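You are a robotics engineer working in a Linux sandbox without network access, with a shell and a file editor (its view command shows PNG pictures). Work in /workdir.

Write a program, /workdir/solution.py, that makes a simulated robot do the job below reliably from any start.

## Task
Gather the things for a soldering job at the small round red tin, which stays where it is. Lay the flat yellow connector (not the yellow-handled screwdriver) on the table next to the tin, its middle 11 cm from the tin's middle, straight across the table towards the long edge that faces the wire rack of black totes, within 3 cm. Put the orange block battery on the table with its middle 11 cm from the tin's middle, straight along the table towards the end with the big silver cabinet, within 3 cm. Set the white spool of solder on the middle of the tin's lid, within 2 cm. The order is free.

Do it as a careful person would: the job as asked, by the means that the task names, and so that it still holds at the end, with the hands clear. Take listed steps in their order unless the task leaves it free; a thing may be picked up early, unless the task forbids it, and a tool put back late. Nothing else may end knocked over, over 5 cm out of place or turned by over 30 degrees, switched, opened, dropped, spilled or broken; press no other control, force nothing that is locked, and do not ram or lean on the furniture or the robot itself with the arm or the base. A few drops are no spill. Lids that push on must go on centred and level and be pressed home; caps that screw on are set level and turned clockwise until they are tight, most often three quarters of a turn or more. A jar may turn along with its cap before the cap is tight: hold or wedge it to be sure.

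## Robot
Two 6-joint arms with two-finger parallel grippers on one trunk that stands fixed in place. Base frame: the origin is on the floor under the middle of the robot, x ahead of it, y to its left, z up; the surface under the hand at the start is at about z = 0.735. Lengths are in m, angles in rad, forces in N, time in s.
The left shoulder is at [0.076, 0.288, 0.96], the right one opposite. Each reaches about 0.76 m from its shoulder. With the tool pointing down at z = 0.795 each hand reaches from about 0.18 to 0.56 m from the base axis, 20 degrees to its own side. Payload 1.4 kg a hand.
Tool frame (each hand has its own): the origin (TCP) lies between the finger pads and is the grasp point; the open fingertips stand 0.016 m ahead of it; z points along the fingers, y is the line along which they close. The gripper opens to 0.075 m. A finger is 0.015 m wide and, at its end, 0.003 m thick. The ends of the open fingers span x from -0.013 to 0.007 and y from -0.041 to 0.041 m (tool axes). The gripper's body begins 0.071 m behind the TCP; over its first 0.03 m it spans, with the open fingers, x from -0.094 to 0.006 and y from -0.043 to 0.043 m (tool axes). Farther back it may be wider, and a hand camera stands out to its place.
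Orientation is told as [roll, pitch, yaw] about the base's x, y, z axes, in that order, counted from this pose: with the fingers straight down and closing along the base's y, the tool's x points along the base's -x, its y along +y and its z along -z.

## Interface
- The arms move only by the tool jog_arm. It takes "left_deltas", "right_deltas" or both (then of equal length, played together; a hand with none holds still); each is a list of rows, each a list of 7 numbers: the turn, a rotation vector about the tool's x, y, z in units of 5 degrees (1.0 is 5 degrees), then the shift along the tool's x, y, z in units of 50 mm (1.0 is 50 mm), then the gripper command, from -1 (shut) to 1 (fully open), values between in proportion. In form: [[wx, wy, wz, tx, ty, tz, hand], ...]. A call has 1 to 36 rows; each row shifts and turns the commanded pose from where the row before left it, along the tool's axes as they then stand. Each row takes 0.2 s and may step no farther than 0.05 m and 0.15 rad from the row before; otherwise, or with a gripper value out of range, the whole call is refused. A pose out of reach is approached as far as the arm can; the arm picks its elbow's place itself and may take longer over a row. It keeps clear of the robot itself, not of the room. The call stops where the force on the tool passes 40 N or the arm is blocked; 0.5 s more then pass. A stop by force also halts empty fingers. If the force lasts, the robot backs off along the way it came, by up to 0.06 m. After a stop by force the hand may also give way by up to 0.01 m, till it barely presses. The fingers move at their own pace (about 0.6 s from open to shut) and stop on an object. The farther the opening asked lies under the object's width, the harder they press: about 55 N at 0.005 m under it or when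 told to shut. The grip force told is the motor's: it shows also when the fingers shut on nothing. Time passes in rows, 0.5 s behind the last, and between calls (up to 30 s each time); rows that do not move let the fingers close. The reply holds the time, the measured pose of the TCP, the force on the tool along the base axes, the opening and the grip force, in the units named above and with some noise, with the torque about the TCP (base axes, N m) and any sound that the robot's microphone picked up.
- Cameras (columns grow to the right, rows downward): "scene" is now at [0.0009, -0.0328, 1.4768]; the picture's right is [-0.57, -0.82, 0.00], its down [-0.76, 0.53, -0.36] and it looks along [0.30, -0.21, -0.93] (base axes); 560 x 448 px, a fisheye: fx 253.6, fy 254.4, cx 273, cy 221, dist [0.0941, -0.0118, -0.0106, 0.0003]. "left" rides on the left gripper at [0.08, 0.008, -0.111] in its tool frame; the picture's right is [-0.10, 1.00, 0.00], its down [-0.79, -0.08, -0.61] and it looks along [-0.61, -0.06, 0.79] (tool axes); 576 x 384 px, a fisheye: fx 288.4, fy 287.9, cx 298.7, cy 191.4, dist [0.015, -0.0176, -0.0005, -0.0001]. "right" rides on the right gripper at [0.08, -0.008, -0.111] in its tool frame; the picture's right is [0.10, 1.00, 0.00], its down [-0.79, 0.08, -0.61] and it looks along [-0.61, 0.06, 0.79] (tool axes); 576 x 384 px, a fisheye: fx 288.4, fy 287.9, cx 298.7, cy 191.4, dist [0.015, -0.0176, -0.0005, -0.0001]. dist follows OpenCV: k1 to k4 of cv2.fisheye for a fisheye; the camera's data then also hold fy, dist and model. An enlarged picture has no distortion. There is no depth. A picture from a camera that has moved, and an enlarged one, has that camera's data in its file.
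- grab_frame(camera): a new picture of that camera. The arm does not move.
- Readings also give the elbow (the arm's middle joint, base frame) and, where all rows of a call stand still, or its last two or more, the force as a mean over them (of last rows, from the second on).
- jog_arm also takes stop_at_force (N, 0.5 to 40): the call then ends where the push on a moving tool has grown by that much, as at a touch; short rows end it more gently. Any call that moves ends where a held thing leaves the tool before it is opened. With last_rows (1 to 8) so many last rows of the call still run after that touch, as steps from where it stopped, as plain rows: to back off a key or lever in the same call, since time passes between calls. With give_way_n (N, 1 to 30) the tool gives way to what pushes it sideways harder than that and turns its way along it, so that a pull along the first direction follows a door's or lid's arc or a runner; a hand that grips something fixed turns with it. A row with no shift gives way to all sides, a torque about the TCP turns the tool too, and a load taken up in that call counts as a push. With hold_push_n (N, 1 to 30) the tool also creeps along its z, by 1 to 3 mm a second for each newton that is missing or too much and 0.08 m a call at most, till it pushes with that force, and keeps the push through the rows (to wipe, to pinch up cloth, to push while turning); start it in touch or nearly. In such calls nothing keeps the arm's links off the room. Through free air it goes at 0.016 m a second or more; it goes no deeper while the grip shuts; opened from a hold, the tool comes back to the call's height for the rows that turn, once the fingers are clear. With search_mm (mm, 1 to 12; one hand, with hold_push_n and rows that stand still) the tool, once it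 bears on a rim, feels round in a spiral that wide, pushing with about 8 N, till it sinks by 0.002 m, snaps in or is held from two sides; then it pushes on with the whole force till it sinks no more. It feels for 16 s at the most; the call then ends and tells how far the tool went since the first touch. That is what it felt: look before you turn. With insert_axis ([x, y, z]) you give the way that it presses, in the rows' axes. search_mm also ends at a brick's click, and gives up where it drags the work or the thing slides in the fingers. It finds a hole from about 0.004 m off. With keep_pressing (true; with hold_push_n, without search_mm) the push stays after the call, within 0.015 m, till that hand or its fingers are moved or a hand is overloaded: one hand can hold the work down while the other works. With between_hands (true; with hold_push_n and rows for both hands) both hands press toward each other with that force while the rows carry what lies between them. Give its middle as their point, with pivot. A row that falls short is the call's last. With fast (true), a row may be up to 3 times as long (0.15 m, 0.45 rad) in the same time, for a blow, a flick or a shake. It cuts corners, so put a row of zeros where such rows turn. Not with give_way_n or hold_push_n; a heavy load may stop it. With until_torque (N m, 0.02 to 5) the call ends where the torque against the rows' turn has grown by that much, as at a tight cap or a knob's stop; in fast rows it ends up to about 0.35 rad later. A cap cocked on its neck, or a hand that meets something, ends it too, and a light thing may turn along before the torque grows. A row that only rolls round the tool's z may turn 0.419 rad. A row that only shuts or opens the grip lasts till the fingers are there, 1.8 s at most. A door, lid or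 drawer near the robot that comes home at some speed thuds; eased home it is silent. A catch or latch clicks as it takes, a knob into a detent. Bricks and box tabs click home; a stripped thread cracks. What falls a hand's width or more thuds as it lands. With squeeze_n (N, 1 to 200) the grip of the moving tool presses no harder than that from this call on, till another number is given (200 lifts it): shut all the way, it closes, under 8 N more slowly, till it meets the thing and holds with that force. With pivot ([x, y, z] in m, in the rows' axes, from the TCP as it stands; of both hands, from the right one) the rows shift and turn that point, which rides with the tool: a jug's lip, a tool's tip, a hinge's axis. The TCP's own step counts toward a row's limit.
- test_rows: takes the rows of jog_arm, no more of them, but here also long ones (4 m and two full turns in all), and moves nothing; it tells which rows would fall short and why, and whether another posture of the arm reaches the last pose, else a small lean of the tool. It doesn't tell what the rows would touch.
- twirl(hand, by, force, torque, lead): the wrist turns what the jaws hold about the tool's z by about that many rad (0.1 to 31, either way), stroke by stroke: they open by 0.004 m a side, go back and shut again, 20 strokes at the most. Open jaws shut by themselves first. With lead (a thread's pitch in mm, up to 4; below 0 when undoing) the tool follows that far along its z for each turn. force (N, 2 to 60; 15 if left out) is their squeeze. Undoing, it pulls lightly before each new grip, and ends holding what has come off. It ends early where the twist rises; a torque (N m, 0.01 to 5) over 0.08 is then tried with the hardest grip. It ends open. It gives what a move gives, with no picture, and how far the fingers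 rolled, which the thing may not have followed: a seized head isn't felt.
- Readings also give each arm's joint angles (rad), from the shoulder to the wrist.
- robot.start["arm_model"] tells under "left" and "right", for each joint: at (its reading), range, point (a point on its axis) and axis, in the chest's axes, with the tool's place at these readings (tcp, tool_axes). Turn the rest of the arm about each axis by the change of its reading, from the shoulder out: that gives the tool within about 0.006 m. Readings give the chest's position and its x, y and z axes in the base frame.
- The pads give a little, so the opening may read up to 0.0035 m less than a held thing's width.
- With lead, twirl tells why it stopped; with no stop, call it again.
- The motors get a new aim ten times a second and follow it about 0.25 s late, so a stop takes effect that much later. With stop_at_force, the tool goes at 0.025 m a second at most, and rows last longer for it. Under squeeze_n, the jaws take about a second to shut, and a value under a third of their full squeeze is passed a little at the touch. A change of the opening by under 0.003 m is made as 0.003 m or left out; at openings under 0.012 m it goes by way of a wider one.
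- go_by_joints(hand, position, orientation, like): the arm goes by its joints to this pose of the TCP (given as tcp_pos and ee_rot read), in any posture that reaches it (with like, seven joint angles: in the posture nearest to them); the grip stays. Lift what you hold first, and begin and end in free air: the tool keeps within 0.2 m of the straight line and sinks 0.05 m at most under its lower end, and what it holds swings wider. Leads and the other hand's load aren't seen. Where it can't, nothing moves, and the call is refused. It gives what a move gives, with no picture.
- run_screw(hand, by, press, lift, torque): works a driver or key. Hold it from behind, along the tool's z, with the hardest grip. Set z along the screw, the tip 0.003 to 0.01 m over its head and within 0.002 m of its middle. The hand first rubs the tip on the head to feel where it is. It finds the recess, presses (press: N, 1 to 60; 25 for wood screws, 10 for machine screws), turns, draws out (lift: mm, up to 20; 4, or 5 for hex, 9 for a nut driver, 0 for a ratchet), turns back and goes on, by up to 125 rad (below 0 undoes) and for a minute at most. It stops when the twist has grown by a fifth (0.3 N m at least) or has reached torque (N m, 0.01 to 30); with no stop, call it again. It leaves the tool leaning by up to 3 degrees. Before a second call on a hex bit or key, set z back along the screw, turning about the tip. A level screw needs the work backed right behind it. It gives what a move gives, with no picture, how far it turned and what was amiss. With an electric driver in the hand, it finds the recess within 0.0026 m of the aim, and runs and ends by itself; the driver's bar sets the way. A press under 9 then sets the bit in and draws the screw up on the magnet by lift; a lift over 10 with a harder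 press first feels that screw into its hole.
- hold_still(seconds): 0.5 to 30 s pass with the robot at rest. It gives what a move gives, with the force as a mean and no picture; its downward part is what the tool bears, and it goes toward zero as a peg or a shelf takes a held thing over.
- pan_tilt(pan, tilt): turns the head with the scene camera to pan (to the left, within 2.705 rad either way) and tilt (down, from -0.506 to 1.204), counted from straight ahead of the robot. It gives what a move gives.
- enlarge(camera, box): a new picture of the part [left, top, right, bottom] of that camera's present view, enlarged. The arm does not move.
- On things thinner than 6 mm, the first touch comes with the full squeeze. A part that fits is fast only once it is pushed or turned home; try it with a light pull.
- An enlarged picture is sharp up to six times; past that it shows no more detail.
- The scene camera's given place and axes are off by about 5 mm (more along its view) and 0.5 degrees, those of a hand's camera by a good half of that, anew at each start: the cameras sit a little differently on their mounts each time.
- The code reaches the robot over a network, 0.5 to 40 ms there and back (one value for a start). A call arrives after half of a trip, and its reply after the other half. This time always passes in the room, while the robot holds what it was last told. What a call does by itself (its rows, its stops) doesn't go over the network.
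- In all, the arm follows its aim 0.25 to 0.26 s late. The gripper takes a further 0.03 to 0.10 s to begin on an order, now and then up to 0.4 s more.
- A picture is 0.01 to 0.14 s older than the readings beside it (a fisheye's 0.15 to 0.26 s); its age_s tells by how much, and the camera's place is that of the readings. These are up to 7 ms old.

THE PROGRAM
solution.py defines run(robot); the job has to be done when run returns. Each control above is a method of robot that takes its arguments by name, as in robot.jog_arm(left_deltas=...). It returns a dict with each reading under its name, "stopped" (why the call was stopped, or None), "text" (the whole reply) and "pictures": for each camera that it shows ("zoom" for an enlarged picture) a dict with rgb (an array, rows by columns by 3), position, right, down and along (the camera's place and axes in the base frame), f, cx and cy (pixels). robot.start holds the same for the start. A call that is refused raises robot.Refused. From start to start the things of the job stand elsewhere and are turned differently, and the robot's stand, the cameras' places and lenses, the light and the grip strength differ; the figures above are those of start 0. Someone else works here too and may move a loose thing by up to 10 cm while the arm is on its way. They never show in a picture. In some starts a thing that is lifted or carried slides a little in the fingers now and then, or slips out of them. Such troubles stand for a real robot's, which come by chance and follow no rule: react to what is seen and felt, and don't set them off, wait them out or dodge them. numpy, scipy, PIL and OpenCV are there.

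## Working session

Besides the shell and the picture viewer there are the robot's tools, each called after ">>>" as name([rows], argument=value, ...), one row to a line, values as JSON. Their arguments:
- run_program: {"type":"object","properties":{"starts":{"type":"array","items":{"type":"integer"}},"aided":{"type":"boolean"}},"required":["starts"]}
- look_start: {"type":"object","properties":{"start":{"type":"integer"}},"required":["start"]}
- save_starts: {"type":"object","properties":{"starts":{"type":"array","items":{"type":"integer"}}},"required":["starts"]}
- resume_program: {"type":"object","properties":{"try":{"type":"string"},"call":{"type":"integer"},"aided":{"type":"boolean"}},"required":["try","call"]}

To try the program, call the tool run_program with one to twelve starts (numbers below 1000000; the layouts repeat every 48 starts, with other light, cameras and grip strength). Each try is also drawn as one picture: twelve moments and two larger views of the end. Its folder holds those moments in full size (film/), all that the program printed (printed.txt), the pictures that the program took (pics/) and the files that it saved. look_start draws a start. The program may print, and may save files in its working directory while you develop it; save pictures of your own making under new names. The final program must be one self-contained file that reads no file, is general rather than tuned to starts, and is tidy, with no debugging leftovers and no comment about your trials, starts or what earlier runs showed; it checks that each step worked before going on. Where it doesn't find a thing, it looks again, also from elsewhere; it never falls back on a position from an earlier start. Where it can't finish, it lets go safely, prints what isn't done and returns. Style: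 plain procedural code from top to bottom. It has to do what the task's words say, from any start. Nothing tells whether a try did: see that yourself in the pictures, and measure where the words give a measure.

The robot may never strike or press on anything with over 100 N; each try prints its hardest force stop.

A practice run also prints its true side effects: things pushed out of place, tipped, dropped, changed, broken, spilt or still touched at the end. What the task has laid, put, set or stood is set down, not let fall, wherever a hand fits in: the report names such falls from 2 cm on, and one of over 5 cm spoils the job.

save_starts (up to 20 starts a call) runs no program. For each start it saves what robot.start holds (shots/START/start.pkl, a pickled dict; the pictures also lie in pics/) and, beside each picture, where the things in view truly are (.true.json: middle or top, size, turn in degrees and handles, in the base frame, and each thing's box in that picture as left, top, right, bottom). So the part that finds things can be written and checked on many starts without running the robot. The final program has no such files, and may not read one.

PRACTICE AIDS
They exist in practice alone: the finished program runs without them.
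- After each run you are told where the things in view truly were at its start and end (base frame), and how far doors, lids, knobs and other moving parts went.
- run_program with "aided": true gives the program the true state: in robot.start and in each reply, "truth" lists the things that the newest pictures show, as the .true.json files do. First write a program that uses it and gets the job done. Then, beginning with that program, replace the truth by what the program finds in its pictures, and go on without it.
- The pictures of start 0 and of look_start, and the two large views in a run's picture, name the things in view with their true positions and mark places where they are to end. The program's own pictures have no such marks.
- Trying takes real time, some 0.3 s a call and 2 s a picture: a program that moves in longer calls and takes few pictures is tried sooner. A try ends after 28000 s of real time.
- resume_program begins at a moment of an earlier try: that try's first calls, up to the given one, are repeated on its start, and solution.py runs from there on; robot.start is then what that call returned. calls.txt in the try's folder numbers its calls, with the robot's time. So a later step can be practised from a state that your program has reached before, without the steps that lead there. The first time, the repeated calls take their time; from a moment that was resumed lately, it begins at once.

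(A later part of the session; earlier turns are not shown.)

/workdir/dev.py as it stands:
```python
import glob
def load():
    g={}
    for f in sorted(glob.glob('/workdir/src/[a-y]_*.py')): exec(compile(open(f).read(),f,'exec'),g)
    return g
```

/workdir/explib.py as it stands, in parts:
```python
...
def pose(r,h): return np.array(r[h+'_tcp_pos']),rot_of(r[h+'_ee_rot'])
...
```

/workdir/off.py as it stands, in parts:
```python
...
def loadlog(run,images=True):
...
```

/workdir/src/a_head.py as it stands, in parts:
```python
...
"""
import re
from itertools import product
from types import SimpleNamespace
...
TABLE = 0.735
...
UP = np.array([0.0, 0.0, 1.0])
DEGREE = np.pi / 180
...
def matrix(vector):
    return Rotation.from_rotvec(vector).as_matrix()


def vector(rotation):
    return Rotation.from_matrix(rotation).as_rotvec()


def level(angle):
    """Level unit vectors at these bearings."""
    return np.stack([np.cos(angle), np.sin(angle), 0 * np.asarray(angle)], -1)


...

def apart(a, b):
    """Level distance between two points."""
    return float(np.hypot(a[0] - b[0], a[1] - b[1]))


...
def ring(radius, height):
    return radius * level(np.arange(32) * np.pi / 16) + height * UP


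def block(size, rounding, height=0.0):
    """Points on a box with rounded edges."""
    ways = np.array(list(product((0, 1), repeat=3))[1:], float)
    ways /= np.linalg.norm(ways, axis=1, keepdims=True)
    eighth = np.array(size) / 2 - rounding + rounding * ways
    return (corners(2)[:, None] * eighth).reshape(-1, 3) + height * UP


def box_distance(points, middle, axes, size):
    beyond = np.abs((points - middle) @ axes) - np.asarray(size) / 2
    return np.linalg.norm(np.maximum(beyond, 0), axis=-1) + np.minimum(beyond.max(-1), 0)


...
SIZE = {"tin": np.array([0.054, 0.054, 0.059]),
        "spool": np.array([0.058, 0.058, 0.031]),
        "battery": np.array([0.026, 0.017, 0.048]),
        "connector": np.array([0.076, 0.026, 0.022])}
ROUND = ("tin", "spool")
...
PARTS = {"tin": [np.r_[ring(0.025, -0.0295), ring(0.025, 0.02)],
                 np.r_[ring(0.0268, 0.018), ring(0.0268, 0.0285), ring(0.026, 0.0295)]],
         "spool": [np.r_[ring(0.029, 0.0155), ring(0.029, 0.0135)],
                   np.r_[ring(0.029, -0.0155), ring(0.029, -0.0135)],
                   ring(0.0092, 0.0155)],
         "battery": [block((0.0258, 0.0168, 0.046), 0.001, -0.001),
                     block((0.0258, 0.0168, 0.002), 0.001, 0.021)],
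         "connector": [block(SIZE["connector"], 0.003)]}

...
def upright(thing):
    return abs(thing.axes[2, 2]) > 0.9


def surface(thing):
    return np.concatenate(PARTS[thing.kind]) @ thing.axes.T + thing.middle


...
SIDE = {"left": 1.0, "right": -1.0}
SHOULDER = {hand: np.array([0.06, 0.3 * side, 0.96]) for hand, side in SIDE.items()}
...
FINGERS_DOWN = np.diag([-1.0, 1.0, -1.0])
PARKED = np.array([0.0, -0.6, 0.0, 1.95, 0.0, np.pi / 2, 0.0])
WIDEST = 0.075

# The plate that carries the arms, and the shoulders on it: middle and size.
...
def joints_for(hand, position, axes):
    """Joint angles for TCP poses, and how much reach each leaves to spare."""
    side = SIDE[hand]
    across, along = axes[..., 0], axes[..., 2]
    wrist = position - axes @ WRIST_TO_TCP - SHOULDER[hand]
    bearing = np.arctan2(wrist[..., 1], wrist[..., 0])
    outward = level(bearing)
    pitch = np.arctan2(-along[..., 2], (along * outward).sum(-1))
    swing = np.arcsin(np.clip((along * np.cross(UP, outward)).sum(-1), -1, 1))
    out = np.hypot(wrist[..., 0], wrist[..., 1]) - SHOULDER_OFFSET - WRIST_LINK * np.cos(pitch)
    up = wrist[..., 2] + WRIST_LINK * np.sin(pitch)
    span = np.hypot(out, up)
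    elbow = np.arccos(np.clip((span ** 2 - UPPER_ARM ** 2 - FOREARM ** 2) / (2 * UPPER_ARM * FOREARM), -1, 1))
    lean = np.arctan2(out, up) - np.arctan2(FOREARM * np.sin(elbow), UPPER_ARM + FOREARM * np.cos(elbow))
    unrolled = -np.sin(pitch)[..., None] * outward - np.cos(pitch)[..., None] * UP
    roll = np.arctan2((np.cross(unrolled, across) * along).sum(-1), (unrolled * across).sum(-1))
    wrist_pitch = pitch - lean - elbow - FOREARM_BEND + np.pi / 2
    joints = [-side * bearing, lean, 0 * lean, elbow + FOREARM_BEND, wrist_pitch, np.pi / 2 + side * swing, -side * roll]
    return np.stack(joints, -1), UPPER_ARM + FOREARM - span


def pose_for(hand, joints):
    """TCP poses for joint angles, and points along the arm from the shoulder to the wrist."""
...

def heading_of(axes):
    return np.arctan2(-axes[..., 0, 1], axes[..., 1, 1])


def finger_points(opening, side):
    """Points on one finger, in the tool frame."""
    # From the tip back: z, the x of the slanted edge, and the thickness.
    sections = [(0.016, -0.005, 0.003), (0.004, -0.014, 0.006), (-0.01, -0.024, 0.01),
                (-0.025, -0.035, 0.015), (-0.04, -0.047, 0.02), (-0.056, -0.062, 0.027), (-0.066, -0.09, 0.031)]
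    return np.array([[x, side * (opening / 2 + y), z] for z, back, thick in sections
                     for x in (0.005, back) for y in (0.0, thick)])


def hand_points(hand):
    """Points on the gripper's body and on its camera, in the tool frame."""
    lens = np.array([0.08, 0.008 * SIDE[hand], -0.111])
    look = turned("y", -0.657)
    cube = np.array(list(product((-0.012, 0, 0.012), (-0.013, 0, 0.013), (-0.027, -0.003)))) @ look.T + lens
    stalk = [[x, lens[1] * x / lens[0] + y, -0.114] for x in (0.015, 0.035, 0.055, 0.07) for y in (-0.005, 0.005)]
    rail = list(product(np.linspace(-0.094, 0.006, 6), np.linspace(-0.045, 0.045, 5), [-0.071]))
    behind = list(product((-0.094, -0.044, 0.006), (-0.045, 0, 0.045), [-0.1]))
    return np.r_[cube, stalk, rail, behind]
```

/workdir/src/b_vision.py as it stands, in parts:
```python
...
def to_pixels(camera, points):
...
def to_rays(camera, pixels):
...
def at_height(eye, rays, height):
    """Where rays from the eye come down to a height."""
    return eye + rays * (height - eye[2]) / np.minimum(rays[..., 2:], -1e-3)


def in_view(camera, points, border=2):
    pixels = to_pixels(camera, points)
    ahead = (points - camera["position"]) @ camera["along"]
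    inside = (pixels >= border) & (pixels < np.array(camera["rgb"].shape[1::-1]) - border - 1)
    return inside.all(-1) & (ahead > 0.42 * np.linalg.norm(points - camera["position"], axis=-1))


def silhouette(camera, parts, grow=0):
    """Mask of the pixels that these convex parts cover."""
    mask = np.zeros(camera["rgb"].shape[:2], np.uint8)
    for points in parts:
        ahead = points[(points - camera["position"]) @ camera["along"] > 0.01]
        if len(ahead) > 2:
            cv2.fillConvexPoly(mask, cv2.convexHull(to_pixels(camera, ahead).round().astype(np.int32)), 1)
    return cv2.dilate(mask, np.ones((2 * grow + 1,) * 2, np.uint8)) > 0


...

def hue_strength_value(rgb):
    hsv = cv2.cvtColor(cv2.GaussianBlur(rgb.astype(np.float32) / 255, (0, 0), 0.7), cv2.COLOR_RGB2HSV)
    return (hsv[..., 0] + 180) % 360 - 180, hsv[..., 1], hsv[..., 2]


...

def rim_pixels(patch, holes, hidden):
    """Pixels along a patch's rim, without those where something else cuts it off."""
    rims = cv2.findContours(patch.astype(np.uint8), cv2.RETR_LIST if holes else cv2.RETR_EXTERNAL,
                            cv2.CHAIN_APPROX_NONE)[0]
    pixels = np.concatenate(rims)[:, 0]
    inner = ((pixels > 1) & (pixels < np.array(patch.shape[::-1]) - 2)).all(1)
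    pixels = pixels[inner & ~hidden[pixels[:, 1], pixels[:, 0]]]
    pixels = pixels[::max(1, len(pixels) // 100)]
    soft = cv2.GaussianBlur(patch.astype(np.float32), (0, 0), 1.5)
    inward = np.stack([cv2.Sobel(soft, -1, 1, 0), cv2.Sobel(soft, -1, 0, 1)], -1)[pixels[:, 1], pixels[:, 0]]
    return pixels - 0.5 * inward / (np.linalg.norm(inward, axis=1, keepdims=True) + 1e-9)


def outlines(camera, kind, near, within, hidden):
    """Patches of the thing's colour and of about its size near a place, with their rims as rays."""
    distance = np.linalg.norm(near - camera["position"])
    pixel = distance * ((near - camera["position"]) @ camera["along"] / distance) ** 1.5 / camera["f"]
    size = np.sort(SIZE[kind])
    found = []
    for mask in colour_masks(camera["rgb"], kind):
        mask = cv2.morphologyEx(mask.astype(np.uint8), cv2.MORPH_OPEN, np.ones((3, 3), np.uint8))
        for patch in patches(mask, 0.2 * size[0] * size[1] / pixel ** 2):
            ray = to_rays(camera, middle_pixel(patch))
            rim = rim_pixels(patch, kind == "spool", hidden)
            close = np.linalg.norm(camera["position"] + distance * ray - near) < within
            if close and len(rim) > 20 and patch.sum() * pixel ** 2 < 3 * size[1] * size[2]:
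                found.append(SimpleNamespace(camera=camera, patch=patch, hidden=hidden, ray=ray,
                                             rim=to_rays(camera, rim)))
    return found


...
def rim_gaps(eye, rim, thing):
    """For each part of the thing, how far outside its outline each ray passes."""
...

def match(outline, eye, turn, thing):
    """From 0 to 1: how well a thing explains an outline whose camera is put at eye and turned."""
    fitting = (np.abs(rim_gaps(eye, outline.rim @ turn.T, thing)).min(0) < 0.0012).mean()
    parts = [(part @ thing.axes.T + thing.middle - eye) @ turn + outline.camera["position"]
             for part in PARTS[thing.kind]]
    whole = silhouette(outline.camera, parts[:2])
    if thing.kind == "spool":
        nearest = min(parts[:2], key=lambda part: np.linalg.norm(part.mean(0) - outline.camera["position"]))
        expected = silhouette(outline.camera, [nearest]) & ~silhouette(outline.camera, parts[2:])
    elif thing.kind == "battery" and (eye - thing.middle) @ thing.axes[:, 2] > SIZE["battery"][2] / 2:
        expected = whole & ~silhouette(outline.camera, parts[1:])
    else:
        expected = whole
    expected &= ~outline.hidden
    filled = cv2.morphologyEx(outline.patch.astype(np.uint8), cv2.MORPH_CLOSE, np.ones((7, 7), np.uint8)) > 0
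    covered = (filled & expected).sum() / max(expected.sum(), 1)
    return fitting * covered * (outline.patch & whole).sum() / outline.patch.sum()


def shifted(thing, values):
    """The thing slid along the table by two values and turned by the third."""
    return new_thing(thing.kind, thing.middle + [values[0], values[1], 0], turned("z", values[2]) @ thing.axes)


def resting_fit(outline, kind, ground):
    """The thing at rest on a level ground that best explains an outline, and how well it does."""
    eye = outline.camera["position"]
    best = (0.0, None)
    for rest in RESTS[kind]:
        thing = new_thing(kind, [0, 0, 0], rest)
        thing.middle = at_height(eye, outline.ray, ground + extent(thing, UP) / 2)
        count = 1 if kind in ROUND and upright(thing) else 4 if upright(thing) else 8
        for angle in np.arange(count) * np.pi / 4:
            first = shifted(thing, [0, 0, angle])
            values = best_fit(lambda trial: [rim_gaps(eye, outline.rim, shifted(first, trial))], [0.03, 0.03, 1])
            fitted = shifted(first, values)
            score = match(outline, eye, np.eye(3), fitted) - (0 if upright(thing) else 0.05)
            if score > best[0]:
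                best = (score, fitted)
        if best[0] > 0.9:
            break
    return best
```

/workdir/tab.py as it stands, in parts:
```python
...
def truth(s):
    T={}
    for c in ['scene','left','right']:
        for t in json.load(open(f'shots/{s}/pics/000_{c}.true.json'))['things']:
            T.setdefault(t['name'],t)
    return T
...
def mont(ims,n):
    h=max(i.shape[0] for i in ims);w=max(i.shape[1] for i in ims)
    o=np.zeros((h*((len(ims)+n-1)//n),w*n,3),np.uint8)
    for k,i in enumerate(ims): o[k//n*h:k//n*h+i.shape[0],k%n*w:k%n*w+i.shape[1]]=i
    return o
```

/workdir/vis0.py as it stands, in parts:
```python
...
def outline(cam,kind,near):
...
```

View /workdir/pics/n2.png

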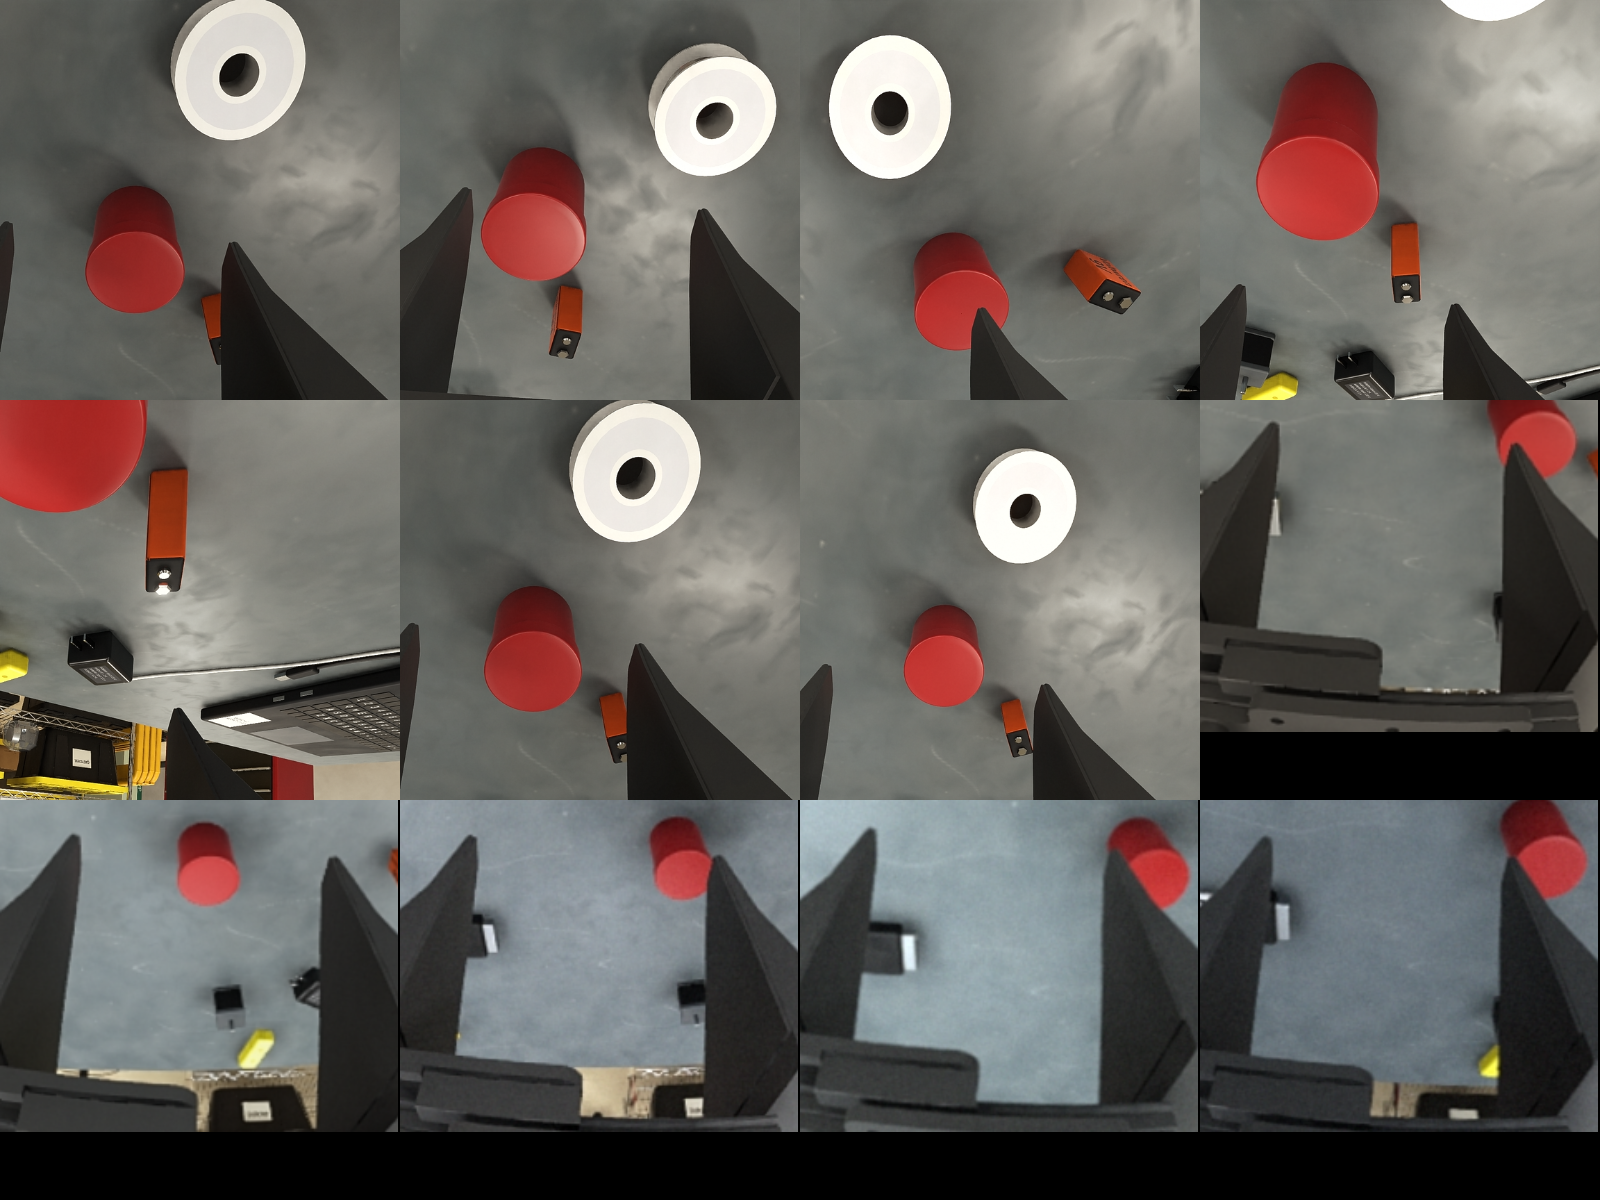

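```bash
cd /workdir && cat > t2.py <<'E'
import dev,time; from off import loadlog,mont; from tab import truth
G=dev.load(); globals().update(G)
from scipy.optimize import least_squares
np.set_printoptions(precision=1,suppress=True)
OL=[];ims=[]
for s in [21,30,36]:
    L=loadlog(f'runs/008_start{s}'); T=truth(s); c=np.array(T['thermocouple connector']['centre'])
    for cam in [r['pictures']['zoom'] for n,k,r in L if n=='enlarge'][::2]:
        for ol in outlines(cam,'connector',c,.05,np.zeros(cam['rgb'].shape[:2],bool)):
            sc,th=resting_fit(ol,'connector',TABLE); OL.append((ol,th,c))
def res(x):
    G['PARTS']['connector']=[block(x[:3],x[3])]
    return np.concatenate([rim_gaps(ol.camera['position'],ol.rim,shifted(th,x[4+3*i:7+3*i]))[0] for i,(ol,th,c) in enumerate(OL)])*1000
r=least_squares(res,np.r_[.076,.026,.022,.003,np.zeros(3*len(OL))],loss='soft_l1',f_scale=.5,x_scale=.01,diff_step=None)
print(r.x[:4]*1000,np.sqrt((r.fun**2).mean()))
res(r.x)
for i,(ol,th,c) in enumerate(OL):
    t=shifted(th,r.x[4+3*i:7+3*i]); im=ol.camera['rgb'].copy(); u=to_pixels(ol.camera,t.middle).astype(int)
    im=cv2.resize(im[max(u[1]-90,0):u[1]+90,u[0]-60:u[0]+60],None,fx=2.5,fy=2.5,interpolation=cv2.INTER_CUBIC)
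    p=(to_pixels(ol.camera,surface(t))-[u[0]-60,max(u[1]-90,0)]+.5)*2.5-.5
    cv2.polylines(im,[cv2.convexHull(p.round().astype(np.int32))],True,(255,0,255),1); ims.append(im)
    print(match(ol,ol.camera['position'],np.eye(3),t),(t.middle-c)*1000)
cv2.imwrite('pics/n3.png',mont(ims,5)[...,::-1])
E
python t2.py
```

```text
[73.9 27.1 23.5  4.7] 0.3412755254128638
0.9676492869875223 [-4.8  3.6  0. ]
0.9654300986372714 [-4.6  1.6  0. ]
0.9685761047463175 [-2.  -1.5  0. ]
0.9622703412073492 [2.7 4.2 0. ]
0.9707062341844951 [-2.   5.1  0. ]
0.9620567375886525 [-6.3  3.4 -0. ]
0.9664884577376804 [1.4 4.8 0. ]
0.9419609000151004 [-3.1  1.9  0. ]
0.89973742616472 [-3.4 -2.9  0. ]
```

View /workdir/pics/n3.png

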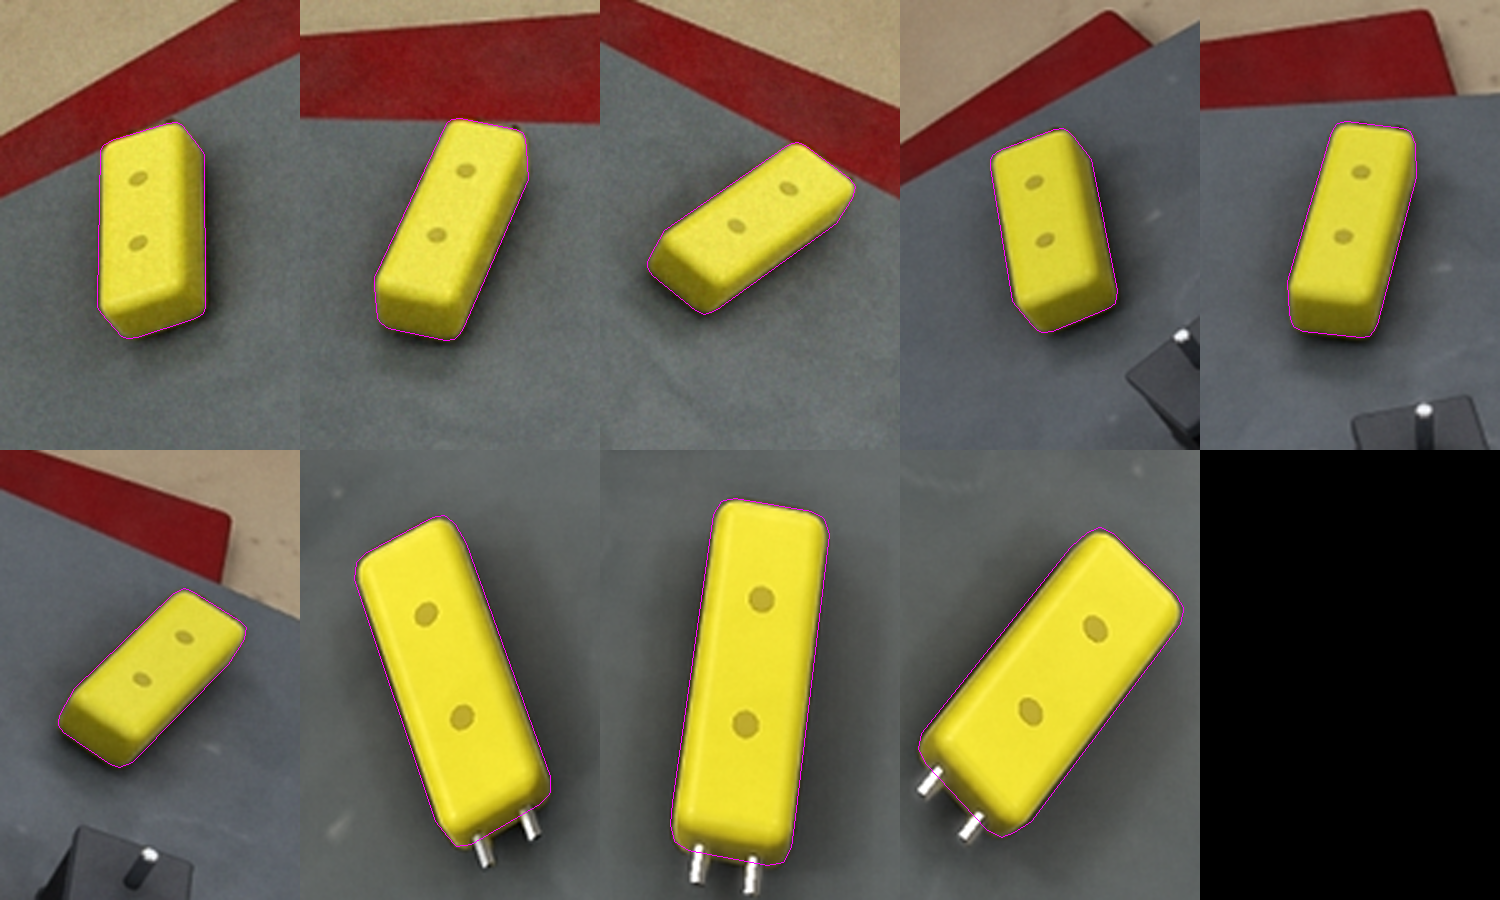

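```bash
cd /workdir && python - <<'E'
s=open('src/b_vision.py').read()
a=s.index('def rim_pixels'); b=s.index('def outlines')
s=s[:a]+'''def rim_pixels(rgb, patch, holes, hidden):
    """Points on the edge round a patch, without those where something else cuts it off."""
    rims = cv2.findContours(patch.astype(np.uint8), cv2.RETR_LIST if holes else cv2.RETR_EXTERNAL,
                            cv2.CHAIN_APPROX_NONE)[0]
    pixels = np.concatenate(rims)[:, 0]
    inner = ((pixels > 3) & (pixels < np.array(patch.shape[::-1]) - 4)).all(1)
    pixels = pixels[inner & ~hidden[pixels[:, 1], pixels[:, 0]]]
    pixels = pixels[::max(1, len(pixels) // 100)]
    soft = cv2.GaussianBlur(patch.astype(np.float32), (0, 0), 1.5)
    inward = np.stack([cv2.Sobel(soft, -1, 1, 0), cv2.Sobel(soft, -1, 0, 1)], -1)[pixels[:, 1], pixels[:, 0]]
    inward /= np.linalg.norm(inward, axis=1, keepdims=True) + 1e-9
    steps = np.linspace(-3, 3, 13)
    crossing = pixels[:, None] + steps[:, None] * inward[:, None]
    colours = np.array([ndimage.map_coordinates(plane, crossing.T[::-1], float, order=1) for plane in rgb.transpose(2, 0, 1)])
    change = (np.diff(colours, axis=1) ** 2).sum(0) ** 2 + 1e-9
    return pixels + ((steps[1:] - 0.25) @ change / change.sum(0))[:, None] * inward


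'''+s[b:]
s=s.replace('rim_pixels(patch, kind == "spool", hidden)','rim_pixels(camera["rgb"], patch, kind == "spool", hidden)')
open('src/b_vision.py','w').write(s)
E
cat > t2.py <<'E'
import dev,time; from off import loadlog,mont; from tab import truth
G=dev.load(); globals().update(G)
from scipy.optimize import least_squares
np.set_printoptions(precision=1,suppress=True)
NAME={'tin':'flux tin lid','spool':'solder spool','battery':'block battery','connector':'thermocouple connector'}
MODEL={'connector':(lambda x:[block(x[:3],x[3])],[.073,.026,.022,.004]),
'tin':(lambda x:[np.r_[ring(x[0],-.0295),ring(x[0],.02)],np.r_[ring(x[1],.018),ring(x[1],.0285),ring(x[1]-.0008,.0295)]],[.025,.0268]),
'spool':(lambda x:[np.r_[ring(x[0],.0155),ring(x[0],.0135)],np.r_[ring(x[0],-.0155),ring(x[0],-.0135)],ring(x[1],.0155)],[.029,.0092]),
'battery':(lambda x:[block((x[0],x[1],x[2]+.024),.001,(x[2]-.024)/2),block((x[0],x[1],.002),.001,x[2]-.001)],[.0258,.0168,.022])}
LL={s:loadlog(f'runs/008_start{s}') for s in [21,30,36,14]}
for kind,(f,x0) in MODEL.items():
    OL=[];n=len(x0)
    for s,L in LL.items():
        T=truth(s)
        for _,k,r in L:
            for t in r.get('truth',[]): T.setdefault(t['name'],t)
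        c=np.array(T[NAME[kind]]['centre'])
        for cam in [r['pictures']['zoom'] for _,k,r in L if _=='enlarge']:
            if not in_view(cam,c,40): continue
            R=[(*resting_fit(ol,kind,TABLE),ol) for ol in outlines(cam,kind,c,.05,np.zeros(cam['rgb'].shape[:2],bool))]
            if R:
                sc,th,ol=max(R,key=lambda r:r[0])
                if sc>.55 and upright(th): OL.append((ol,th,c))
    def res(x):
        G['PARTS'][kind]=f(x[:n]); o=[]
        for i,(ol,th,c) in enumerate(OL):
            g=rim_gaps(ol.camera['position'],ol.rim,shifted(th,x[n+3*i:n+3+3*i])); o.append(g[np.abs(g).argmin(0),np.arange(g.shape[1])])
        return np.r_[np.concatenate(o)*1000,x[n+2::3]]
    r=least_squares(res,np.r_[x0,np.zeros(3*len(OL))],loss='cauchy',f_scale=.4,x_scale=.01,max_nfev=15)
    res(r.x)
    print(kind,len(OL),r.x[:n]*1000,np.median(np.abs(r.fun)),[round(float(match(ol,ol.camera['position'],np.eye(3),shifted(th,r.x[n+3*i:n+3+3*i]))),2) for i,(ol,th,c) in enumerate(OL)])
E
time python t2.py
```

```text
connector 22 [73.8 25.7 22.1  4.2] 0.1419479335556511 [0.97, 0.91, 0.97, 0.91, 0.96, 0.97, 0.86, 0.97, 0.81, 0.96, 0.88, 0.94, 0.81, 0.93, 0.89, 0.92, 0.83, 0.83, 0.74, 0.82, 0.72, 0.7]
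tin 16 [24.7 26.5] 0.2559662835921461 [0.94, 0.92, 0.91, 0.99, 0.94, 0.93, 0.92, 0.98, 0.87, 0.9, 0.9, 0.97, 0.91, 0.9, 0.66, 0.9]
spool 11 [28.9  8.8] 0.22542774476335542 [0.93, 0.96, 0.96, 0.94, 0.96, 0.94, 0.78, 0.73, 0.92, 0.91, 0.93]
battery 11 [24.8 16.4 21.2] 0.16211694750233388 [0.95, 0.83, 0.78, 0.95, 0.66, 0.79, 0.94, 0.8, 0.88, 0.75, 0.69]
real	0m15.815s
user	0m20.007s
sys	0m0.248s
```

```bash
cd /workdir && python - <<'E'
s=open('src/a_head.py').read()
s=s.replace('"connector": np.array([0.076, 0.026, 0.022])','"connector": np.array([0.074, 0.026, 0.022])')
s=s.replace('block(SIZE["connector"], 0.003)','block(SIZE["connector"], 0.0045)')
s=s.replace('[block((0.0258, 0.0168, 0.046), 0.001, -0.001),\n                     block((0.0258, 0.0168, 0.002), 0.001, 0.021)]','[block((0.0254, 0.0167, 0.0455), 0.0016, -0.00125),\n                     block((0.0254, 0.0167, 0.002), 0.001, 0.0205)]')
s=s.replace('ring(0.0268, 0.018), ring(0.0268, 0.0285), ring(0.026, 0.0295)','ring(0.0267, 0.018), ring(0.0267, 0.0285), ring(0.026, 0.0295)').replace('ring(0.0092, 0.0155)','ring(0.009, 0.0155)')
s=s.replace('import re\n','')
s=s.replace('WIDEST = 0.075\n','''LOWEST = np.array([-2.583, -1.536, -np.inf, 0.035, -1.536, 0.035, -2.059])
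HIGHEST = np.array([3.019, 2.059, np.inf, 3.054, 1.536, 3.107, 2.059])
WIDEST = 0.075
''')
s=s.replace('''def apart(a, b):
    """Level distance between two points."""
    return float(np.hypot(a[0] - b[0], a[1] - b[1]))
''','''def bearing_of(way):
    return np.arctan2(way[..., 1], way[..., 0])


def length(way):
    return np.linalg.norm(way, axis=-1)


def apart(a, b):
    """Level distance between points."""
    return length((a - b)[..., :2])


def carried(pose, points):
    """Points given in the frame of a pose, or of several, in the base frame."""
    position, axes = pose
    return position[..., None, :] + points @ np.swapaxes(axes, -1, -2)
''')
s=s.replace('''    return np.linalg.norm(np.maximum(beyond, 0), axis=-1) + np.minimum''','''    return length(np.maximum(beyond, 0)) + np.minimum''')
s=s.replace("bearing = np.arctan2(wrist[..., 1], wrist[..., 0])","bearing = bearing_of(wrist)")
a=s.index('def heading_of'); b=s.index('def finger_points')
s=s[:a]+'''def within_reach(hand, position, axes):
    """The poses, drawn in toward the shoulder where they are out of reach."""
    for _ in range(4):
        joints, spare = joints_for(hand, position, axes)
        position = position + np.minimum(spare - 0.0005, 0)[..., None] * level(-SIDE[hand] * joints[..., 0])
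    return position, axes


def joint_path(hand, *stations):
    """TCP poses along straight lines between sets of joint angles."""
    legs = [np.linspace(start, end, int(np.abs(end - start).max() / 0.06) + 2)[1:]
            for start, end in zip(stations, stations[1:])]
    return pose_for(hand, np.concatenate(legs))[:2]


'''+s[b:]
s=s.replace('for x in (0.005, back) for y','for x in (0.005, back / 2, back) for y')
s=s.replace('''def hand_points(hand):''','''def both_fingers(opening):
    return np.r_[finger_points(opening, 1), finger_points(opening, -1)]


def hand_points(hand):''')
open('src/a_head.py','w').write(s)

s=open('src/b_vision.py').read()
s=s.replace('ahead > 0.42 * np.linalg.norm(points - camera["position"], axis=-1)','ahead > 0.5 * length(points - camera["position"])')
a=s.index('def silhouette'); b=s.index('def hue_strength_value')
s=s[:a]+'''def pixel_rays(camera):
    return to_rays(camera, np.indices(camera["rgb"].shape[:2]).T[..., ::-1].swapaxes(0, 1))


def moved_camera(camera, shift, turn, pivot):
    """The camera turned about a pivot and shifted."""
    axes = {name: turn @ camera[name] for name in ("right", "down", "along")}
    return {**camera, **axes, "position": pivot + shift + turn @ (camera["position"] - pivot)}


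def top_view(views, middle, bearing, pixel, count):
    """What a camera in the place of these views would show of the table, looking straight down.

    Later views cover earlier ones. The picture's right lies along the bearing.
    """
    eye, right, down = views[0]["position"], level(bearing), level(bearing - np.pi / 2)
    top = {"position": eye, "right": right, "down": down, "along": -UP, "f": (eye[2] - TABLE) / pixel,
           "cx": count / 2 - (middle - eye) @ right / pixel, "cy": count / 2 - (middle - eye) @ down / pixel,
           "rgb": np.zeros((count, count, 3), np.uint8), "seen": np.zeros((count, count), bool)}
    top["spots"] = at_height(eye, pixel_rays(top), TABLE)
    for view in views:
        inside = in_view(view, top["spots"])
        pixels = to_pixels(view, top["spots"]).astype(np.float32)
        top["rgb"][inside] = cv2.remap(view["rgb"], pixels, None, cv2.INTER_CUBIC)[inside]
        top["seen"] |= inside
    return top


def grown(mask, pixels):
    """The mask grown by so many pixels, or shrunk if they are negative."""
    if pixels < 0:
        return ~grown(~mask, -pixels)
    return cv2.distanceTransform((~mask).astype(np.uint8), cv2.DIST_L2, 5) <= pixels


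def silhouette(camera, parts):
    """Mask of the pixels of an undistorted picture that these convex parts cover."""
    mask = np.zeros(camera["rgb"].shape[:2], np.uint8)
    for points in parts:
        ahead = points[(points - camera["position"]) @ camera["along"] > 0.01]
        if len(ahead) > 2:
            cv2.fillConvexPoly(mask, cv2.convexHull(to_pixels(camera, ahead).round().astype(np.int32)), 1)
    return mask > 0


def shape_of(thing):
    return [part @ thing.axes.T + thing.middle for part in PARTS[thing.kind]]


'''+s[b:]
a=s.index('def match('); b=s.index('def shifted')
s=s[:a]+'''def match(outline, thing):
    """From 0 to 1: how well a thing explains an outline."""
    camera, parts = outline.camera, shape_of(thing)
    eye = camera["position"]
    fitting = (np.abs(rim_gaps(eye, outline.rim, thing)).min(0) < 0.0012).mean()
    expected = whole = silhouette(camera, parts[:2])
    if thing.kind == "spool":
        nearest = min(parts[:2], key=lambda part: length(part.mean(0) - eye))
        expected = silhouette(camera, [nearest]) & ~silhouette(camera, parts[2:])
    elif thing.kind == "battery" and (eye - thing.middle) @ thing.axes[:, 2] > SIZE["battery"][2] / 2:
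        expected = whole & ~silhouette(camera, parts[1:])
    expected = expected & ~outline.hidden
    covered = (grown(outline.patch, 3) & expected).sum() / max(expected.sum(), 1)
    return fitting * covered * (outline.patch & grown(whole, 2)).sum() / outline.patch.sum()


'''+s[b:]
s=s.replace("score = match(outline, eye, np.eye(3), fitted) -","score = match(outline, fitted) -")
open('src/b_vision.py','w').write(s)
E
cat > src/c_motion.py <<'E'


# ------------------------------------------------------------ moving the arms
#
# A pose is a position and a matrix of axes. "Read" poses are what the robot
# tells; "true" poses include the error that the hand's camera has shown.

class Setback(Exception):
    """A step did not work out."""


def new_cell(robot):
    """Everything that is known about the robot and the table."""
    cell = SimpleNamespace(robot=robot, readings=robot.start, things={}, clutter=None, home_pan=0.0,
                           toward_rack=None, failed=[], held=None,
                           opening={hand: WIDEST for hand in SIDE},
                           error={hand: (np.zeros(3), np.eye(3)) for hand in SIDE})
    cell.command = {hand: read_pose(cell, hand) for hand in SIDE}
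    return cell


def read_pose(cell, hand, readings=None):
    readings = readings or cell.readings
    turn = Rotation.from_euler("xyz", readings[hand + "_ee_rot"]).as_matrix()
    return np.array(readings[hand + "_tcp_pos"], float), turn @ FINGERS_DOWN


def true_pose(cell, hand):
    (position, axes), (shift, turn) = read_pose(cell, hand), cell.error[hand]
    return position + shift, turn @ axes


def as_read(cell, hand, pose):
    shift, turn = cell.error[hand]
    return pose[0] - shift, turn.T @ pose[1]


def joints_at(cell, hand, pose):
    return joints_for(hand, *as_read(cell, hand, pose))[0]


def raised(cell, hand, pose, rise):
    """True poses straight above others, as far as the reach allows."""
    position, axes = as_read(cell, hand, pose)
    return within_reach(hand, position + rise * UP, axes)[0] + cell.error[hand][0], pose[1]


def grip_width(cell, hand):
    return cell.readings[hand + "_grip_width"]


def jog(cell, hand, poses, pace, **options):
    """Lead the command through read poses, by the pace a row at most. Tells why it stopped, if so."""
    position, axes = cell.command[hand]
    rows = []
    for goal, goal_axes in poses:
        twist = vector(axes.T @ goal_axes)
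        count = int(max(length(goal - position), length(twist) / 3) / pace) + 1
        for _ in range(count):
            row = [*(twist / count / (5 * DEGREE)), *((goal - position) @ axes / count / 0.05),
                   2 * cell.opening[hand] / WIDEST - 1]
            rows.append([float(value) for value in row])
            axes = axes @ matrix(twist / count)
        position = goal
    for first in range(0, len(rows), 36):
        cell.readings = cell.robot.jog_arm(**{hand + "_deltas": rows[first:first + 36]}, **options)
        if cell.readings["stopped"]:
            cell.command[hand] = read_pose(cell, hand)
            say('STOP', hand, cell.readings["stopped"], cell.readings[hand + "_force"])  #dev
            return cell.readings["stopped"]
    cell.command[hand] = position, axes
    return None


def set_opening(cell, hand, opening):
    cell.opening[hand] = float(np.clip(opening, 0, WIDEST))
    jog(cell, hand, [cell.command[hand]], 0.01)


def travel(cell, hand, stations, pace=0.045):
    """Move through free air by way of these sets of joint angles."""
    positions, axes = joint_path(hand, joints_for(hand, *cell.command[hand])[0], *stations)
    stopped = jog(cell, hand, list(zip(positions, axes)), pace)
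    if stopped or length(read_pose(cell, hand)[0] - positions[-1]) > 0.035:
        raise Setback(f"the {hand} arm did not get through: {stopped or 'it fell short'}")


def step(cell, hand, goal, pace, **options):
    """Shift and turn the command by what lies between the hand and a true pose."""
    (position, axes), (aim, aim_axes) = true_pose(cell, hand), cell.command[hand]
    aim = within_reach(hand, aim + goal[0] - position, goal[1] @ axes.T @ aim_axes)
    return jog(cell, hand, [aim], pace, **options)


def miss_of(cell, hand, goal):
    position, axes = true_pose(cell, hand)
    return length(goal[0] - position) + 0.06 * length(vector(goal[1] @ axes.T))


def ease(cell, hand, goal, within):
    """Go gently to a true pose, making up for the friction of the joints."""
    stops = 0
    for _ in range(8):
        say('   ease', (true_pose(cell, hand)[0] - goal[0]) * 1000, vector(true_pose(cell, hand)[1] @ goal[1].T) / DEGREE, 'lead', (cell.command[hand][0] - read_pose(cell, hand)[0]) * 1000, cell.readings[hand + "_force"], level=2)  #dev
        if miss_of(cell, hand, goal) < within or stops > 2:
            break
        stops += bool(step(cell, hand, goal, 0.01, stop_at_force=18))
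    if miss_of(cell, hand, goal) > within + 0.005:
        raise Setback(f"the {hand} hand did not get to its place")


def lift(cell, hand, rise, pace=0.015):
    position, axes = cell.command[hand]
    stopped = jog(cell, hand, [within_reach(hand, position + part * rise * UP, axes) for part in (0.5, 1)], pace)
    if stopped:
        raise Setback(f"the {hand} hand could not rise: {stopped}")


def park(cell, hand):
    """Take the arm up and to its side, out of the head camera's way."""
    position, axes = cell.command[hand]
    if position[2] < 1.1:
        outward = level(bearing_of(position - SHOULDER[hand]))
        pitch = np.arctan2(-axes[2, 2], axes[:, 2] @ outward)
        easy = matrix(np.cross(UP, outward) * min(1.0 - pitch, 0)) @ axes
        jog(cell, hand, [within_reach(hand, np.r_[position[:2], 1.12], easy)], 0.04)
    travel(cell, hand, [np.r_[joints_for(hand, *cell.command[hand])[0][0], PARKED[1:]], PARKED])
    position, axes = cell.command[hand]
    orientation = Rotation.from_matrix(axes @ FINGERS_DOWN).as_euler("xyz")
    say('   park lead', (position - read_pose(cell, hand)[0]) * 1000, level=2)  #dev
    cell.readings = cell.robot.go_by_joints(hand=hand, position=position.tolist(),
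                                            orientation=orientation.tolist(), like=PARKED.tolist())
    say('   park lead', (position - read_pose(cell, hand)[0]) * 1000, level=2)  #dev
    cell.error[hand] = np.zeros(3), np.eye(3)
E
python - <<'E'
import sys; sys.path.insert(0,'/workdir')
import dev; globals().update(dev.load())
p,R,_=pose_for('left',PARKED); print(p,Rotation.from_matrix(R@FINGERS_DOWN).as_euler('xyz'))
E
```

```text
[0.40094883 0.3        1.29978412] [ 3.14159265 -1.35        3.14159265]
```

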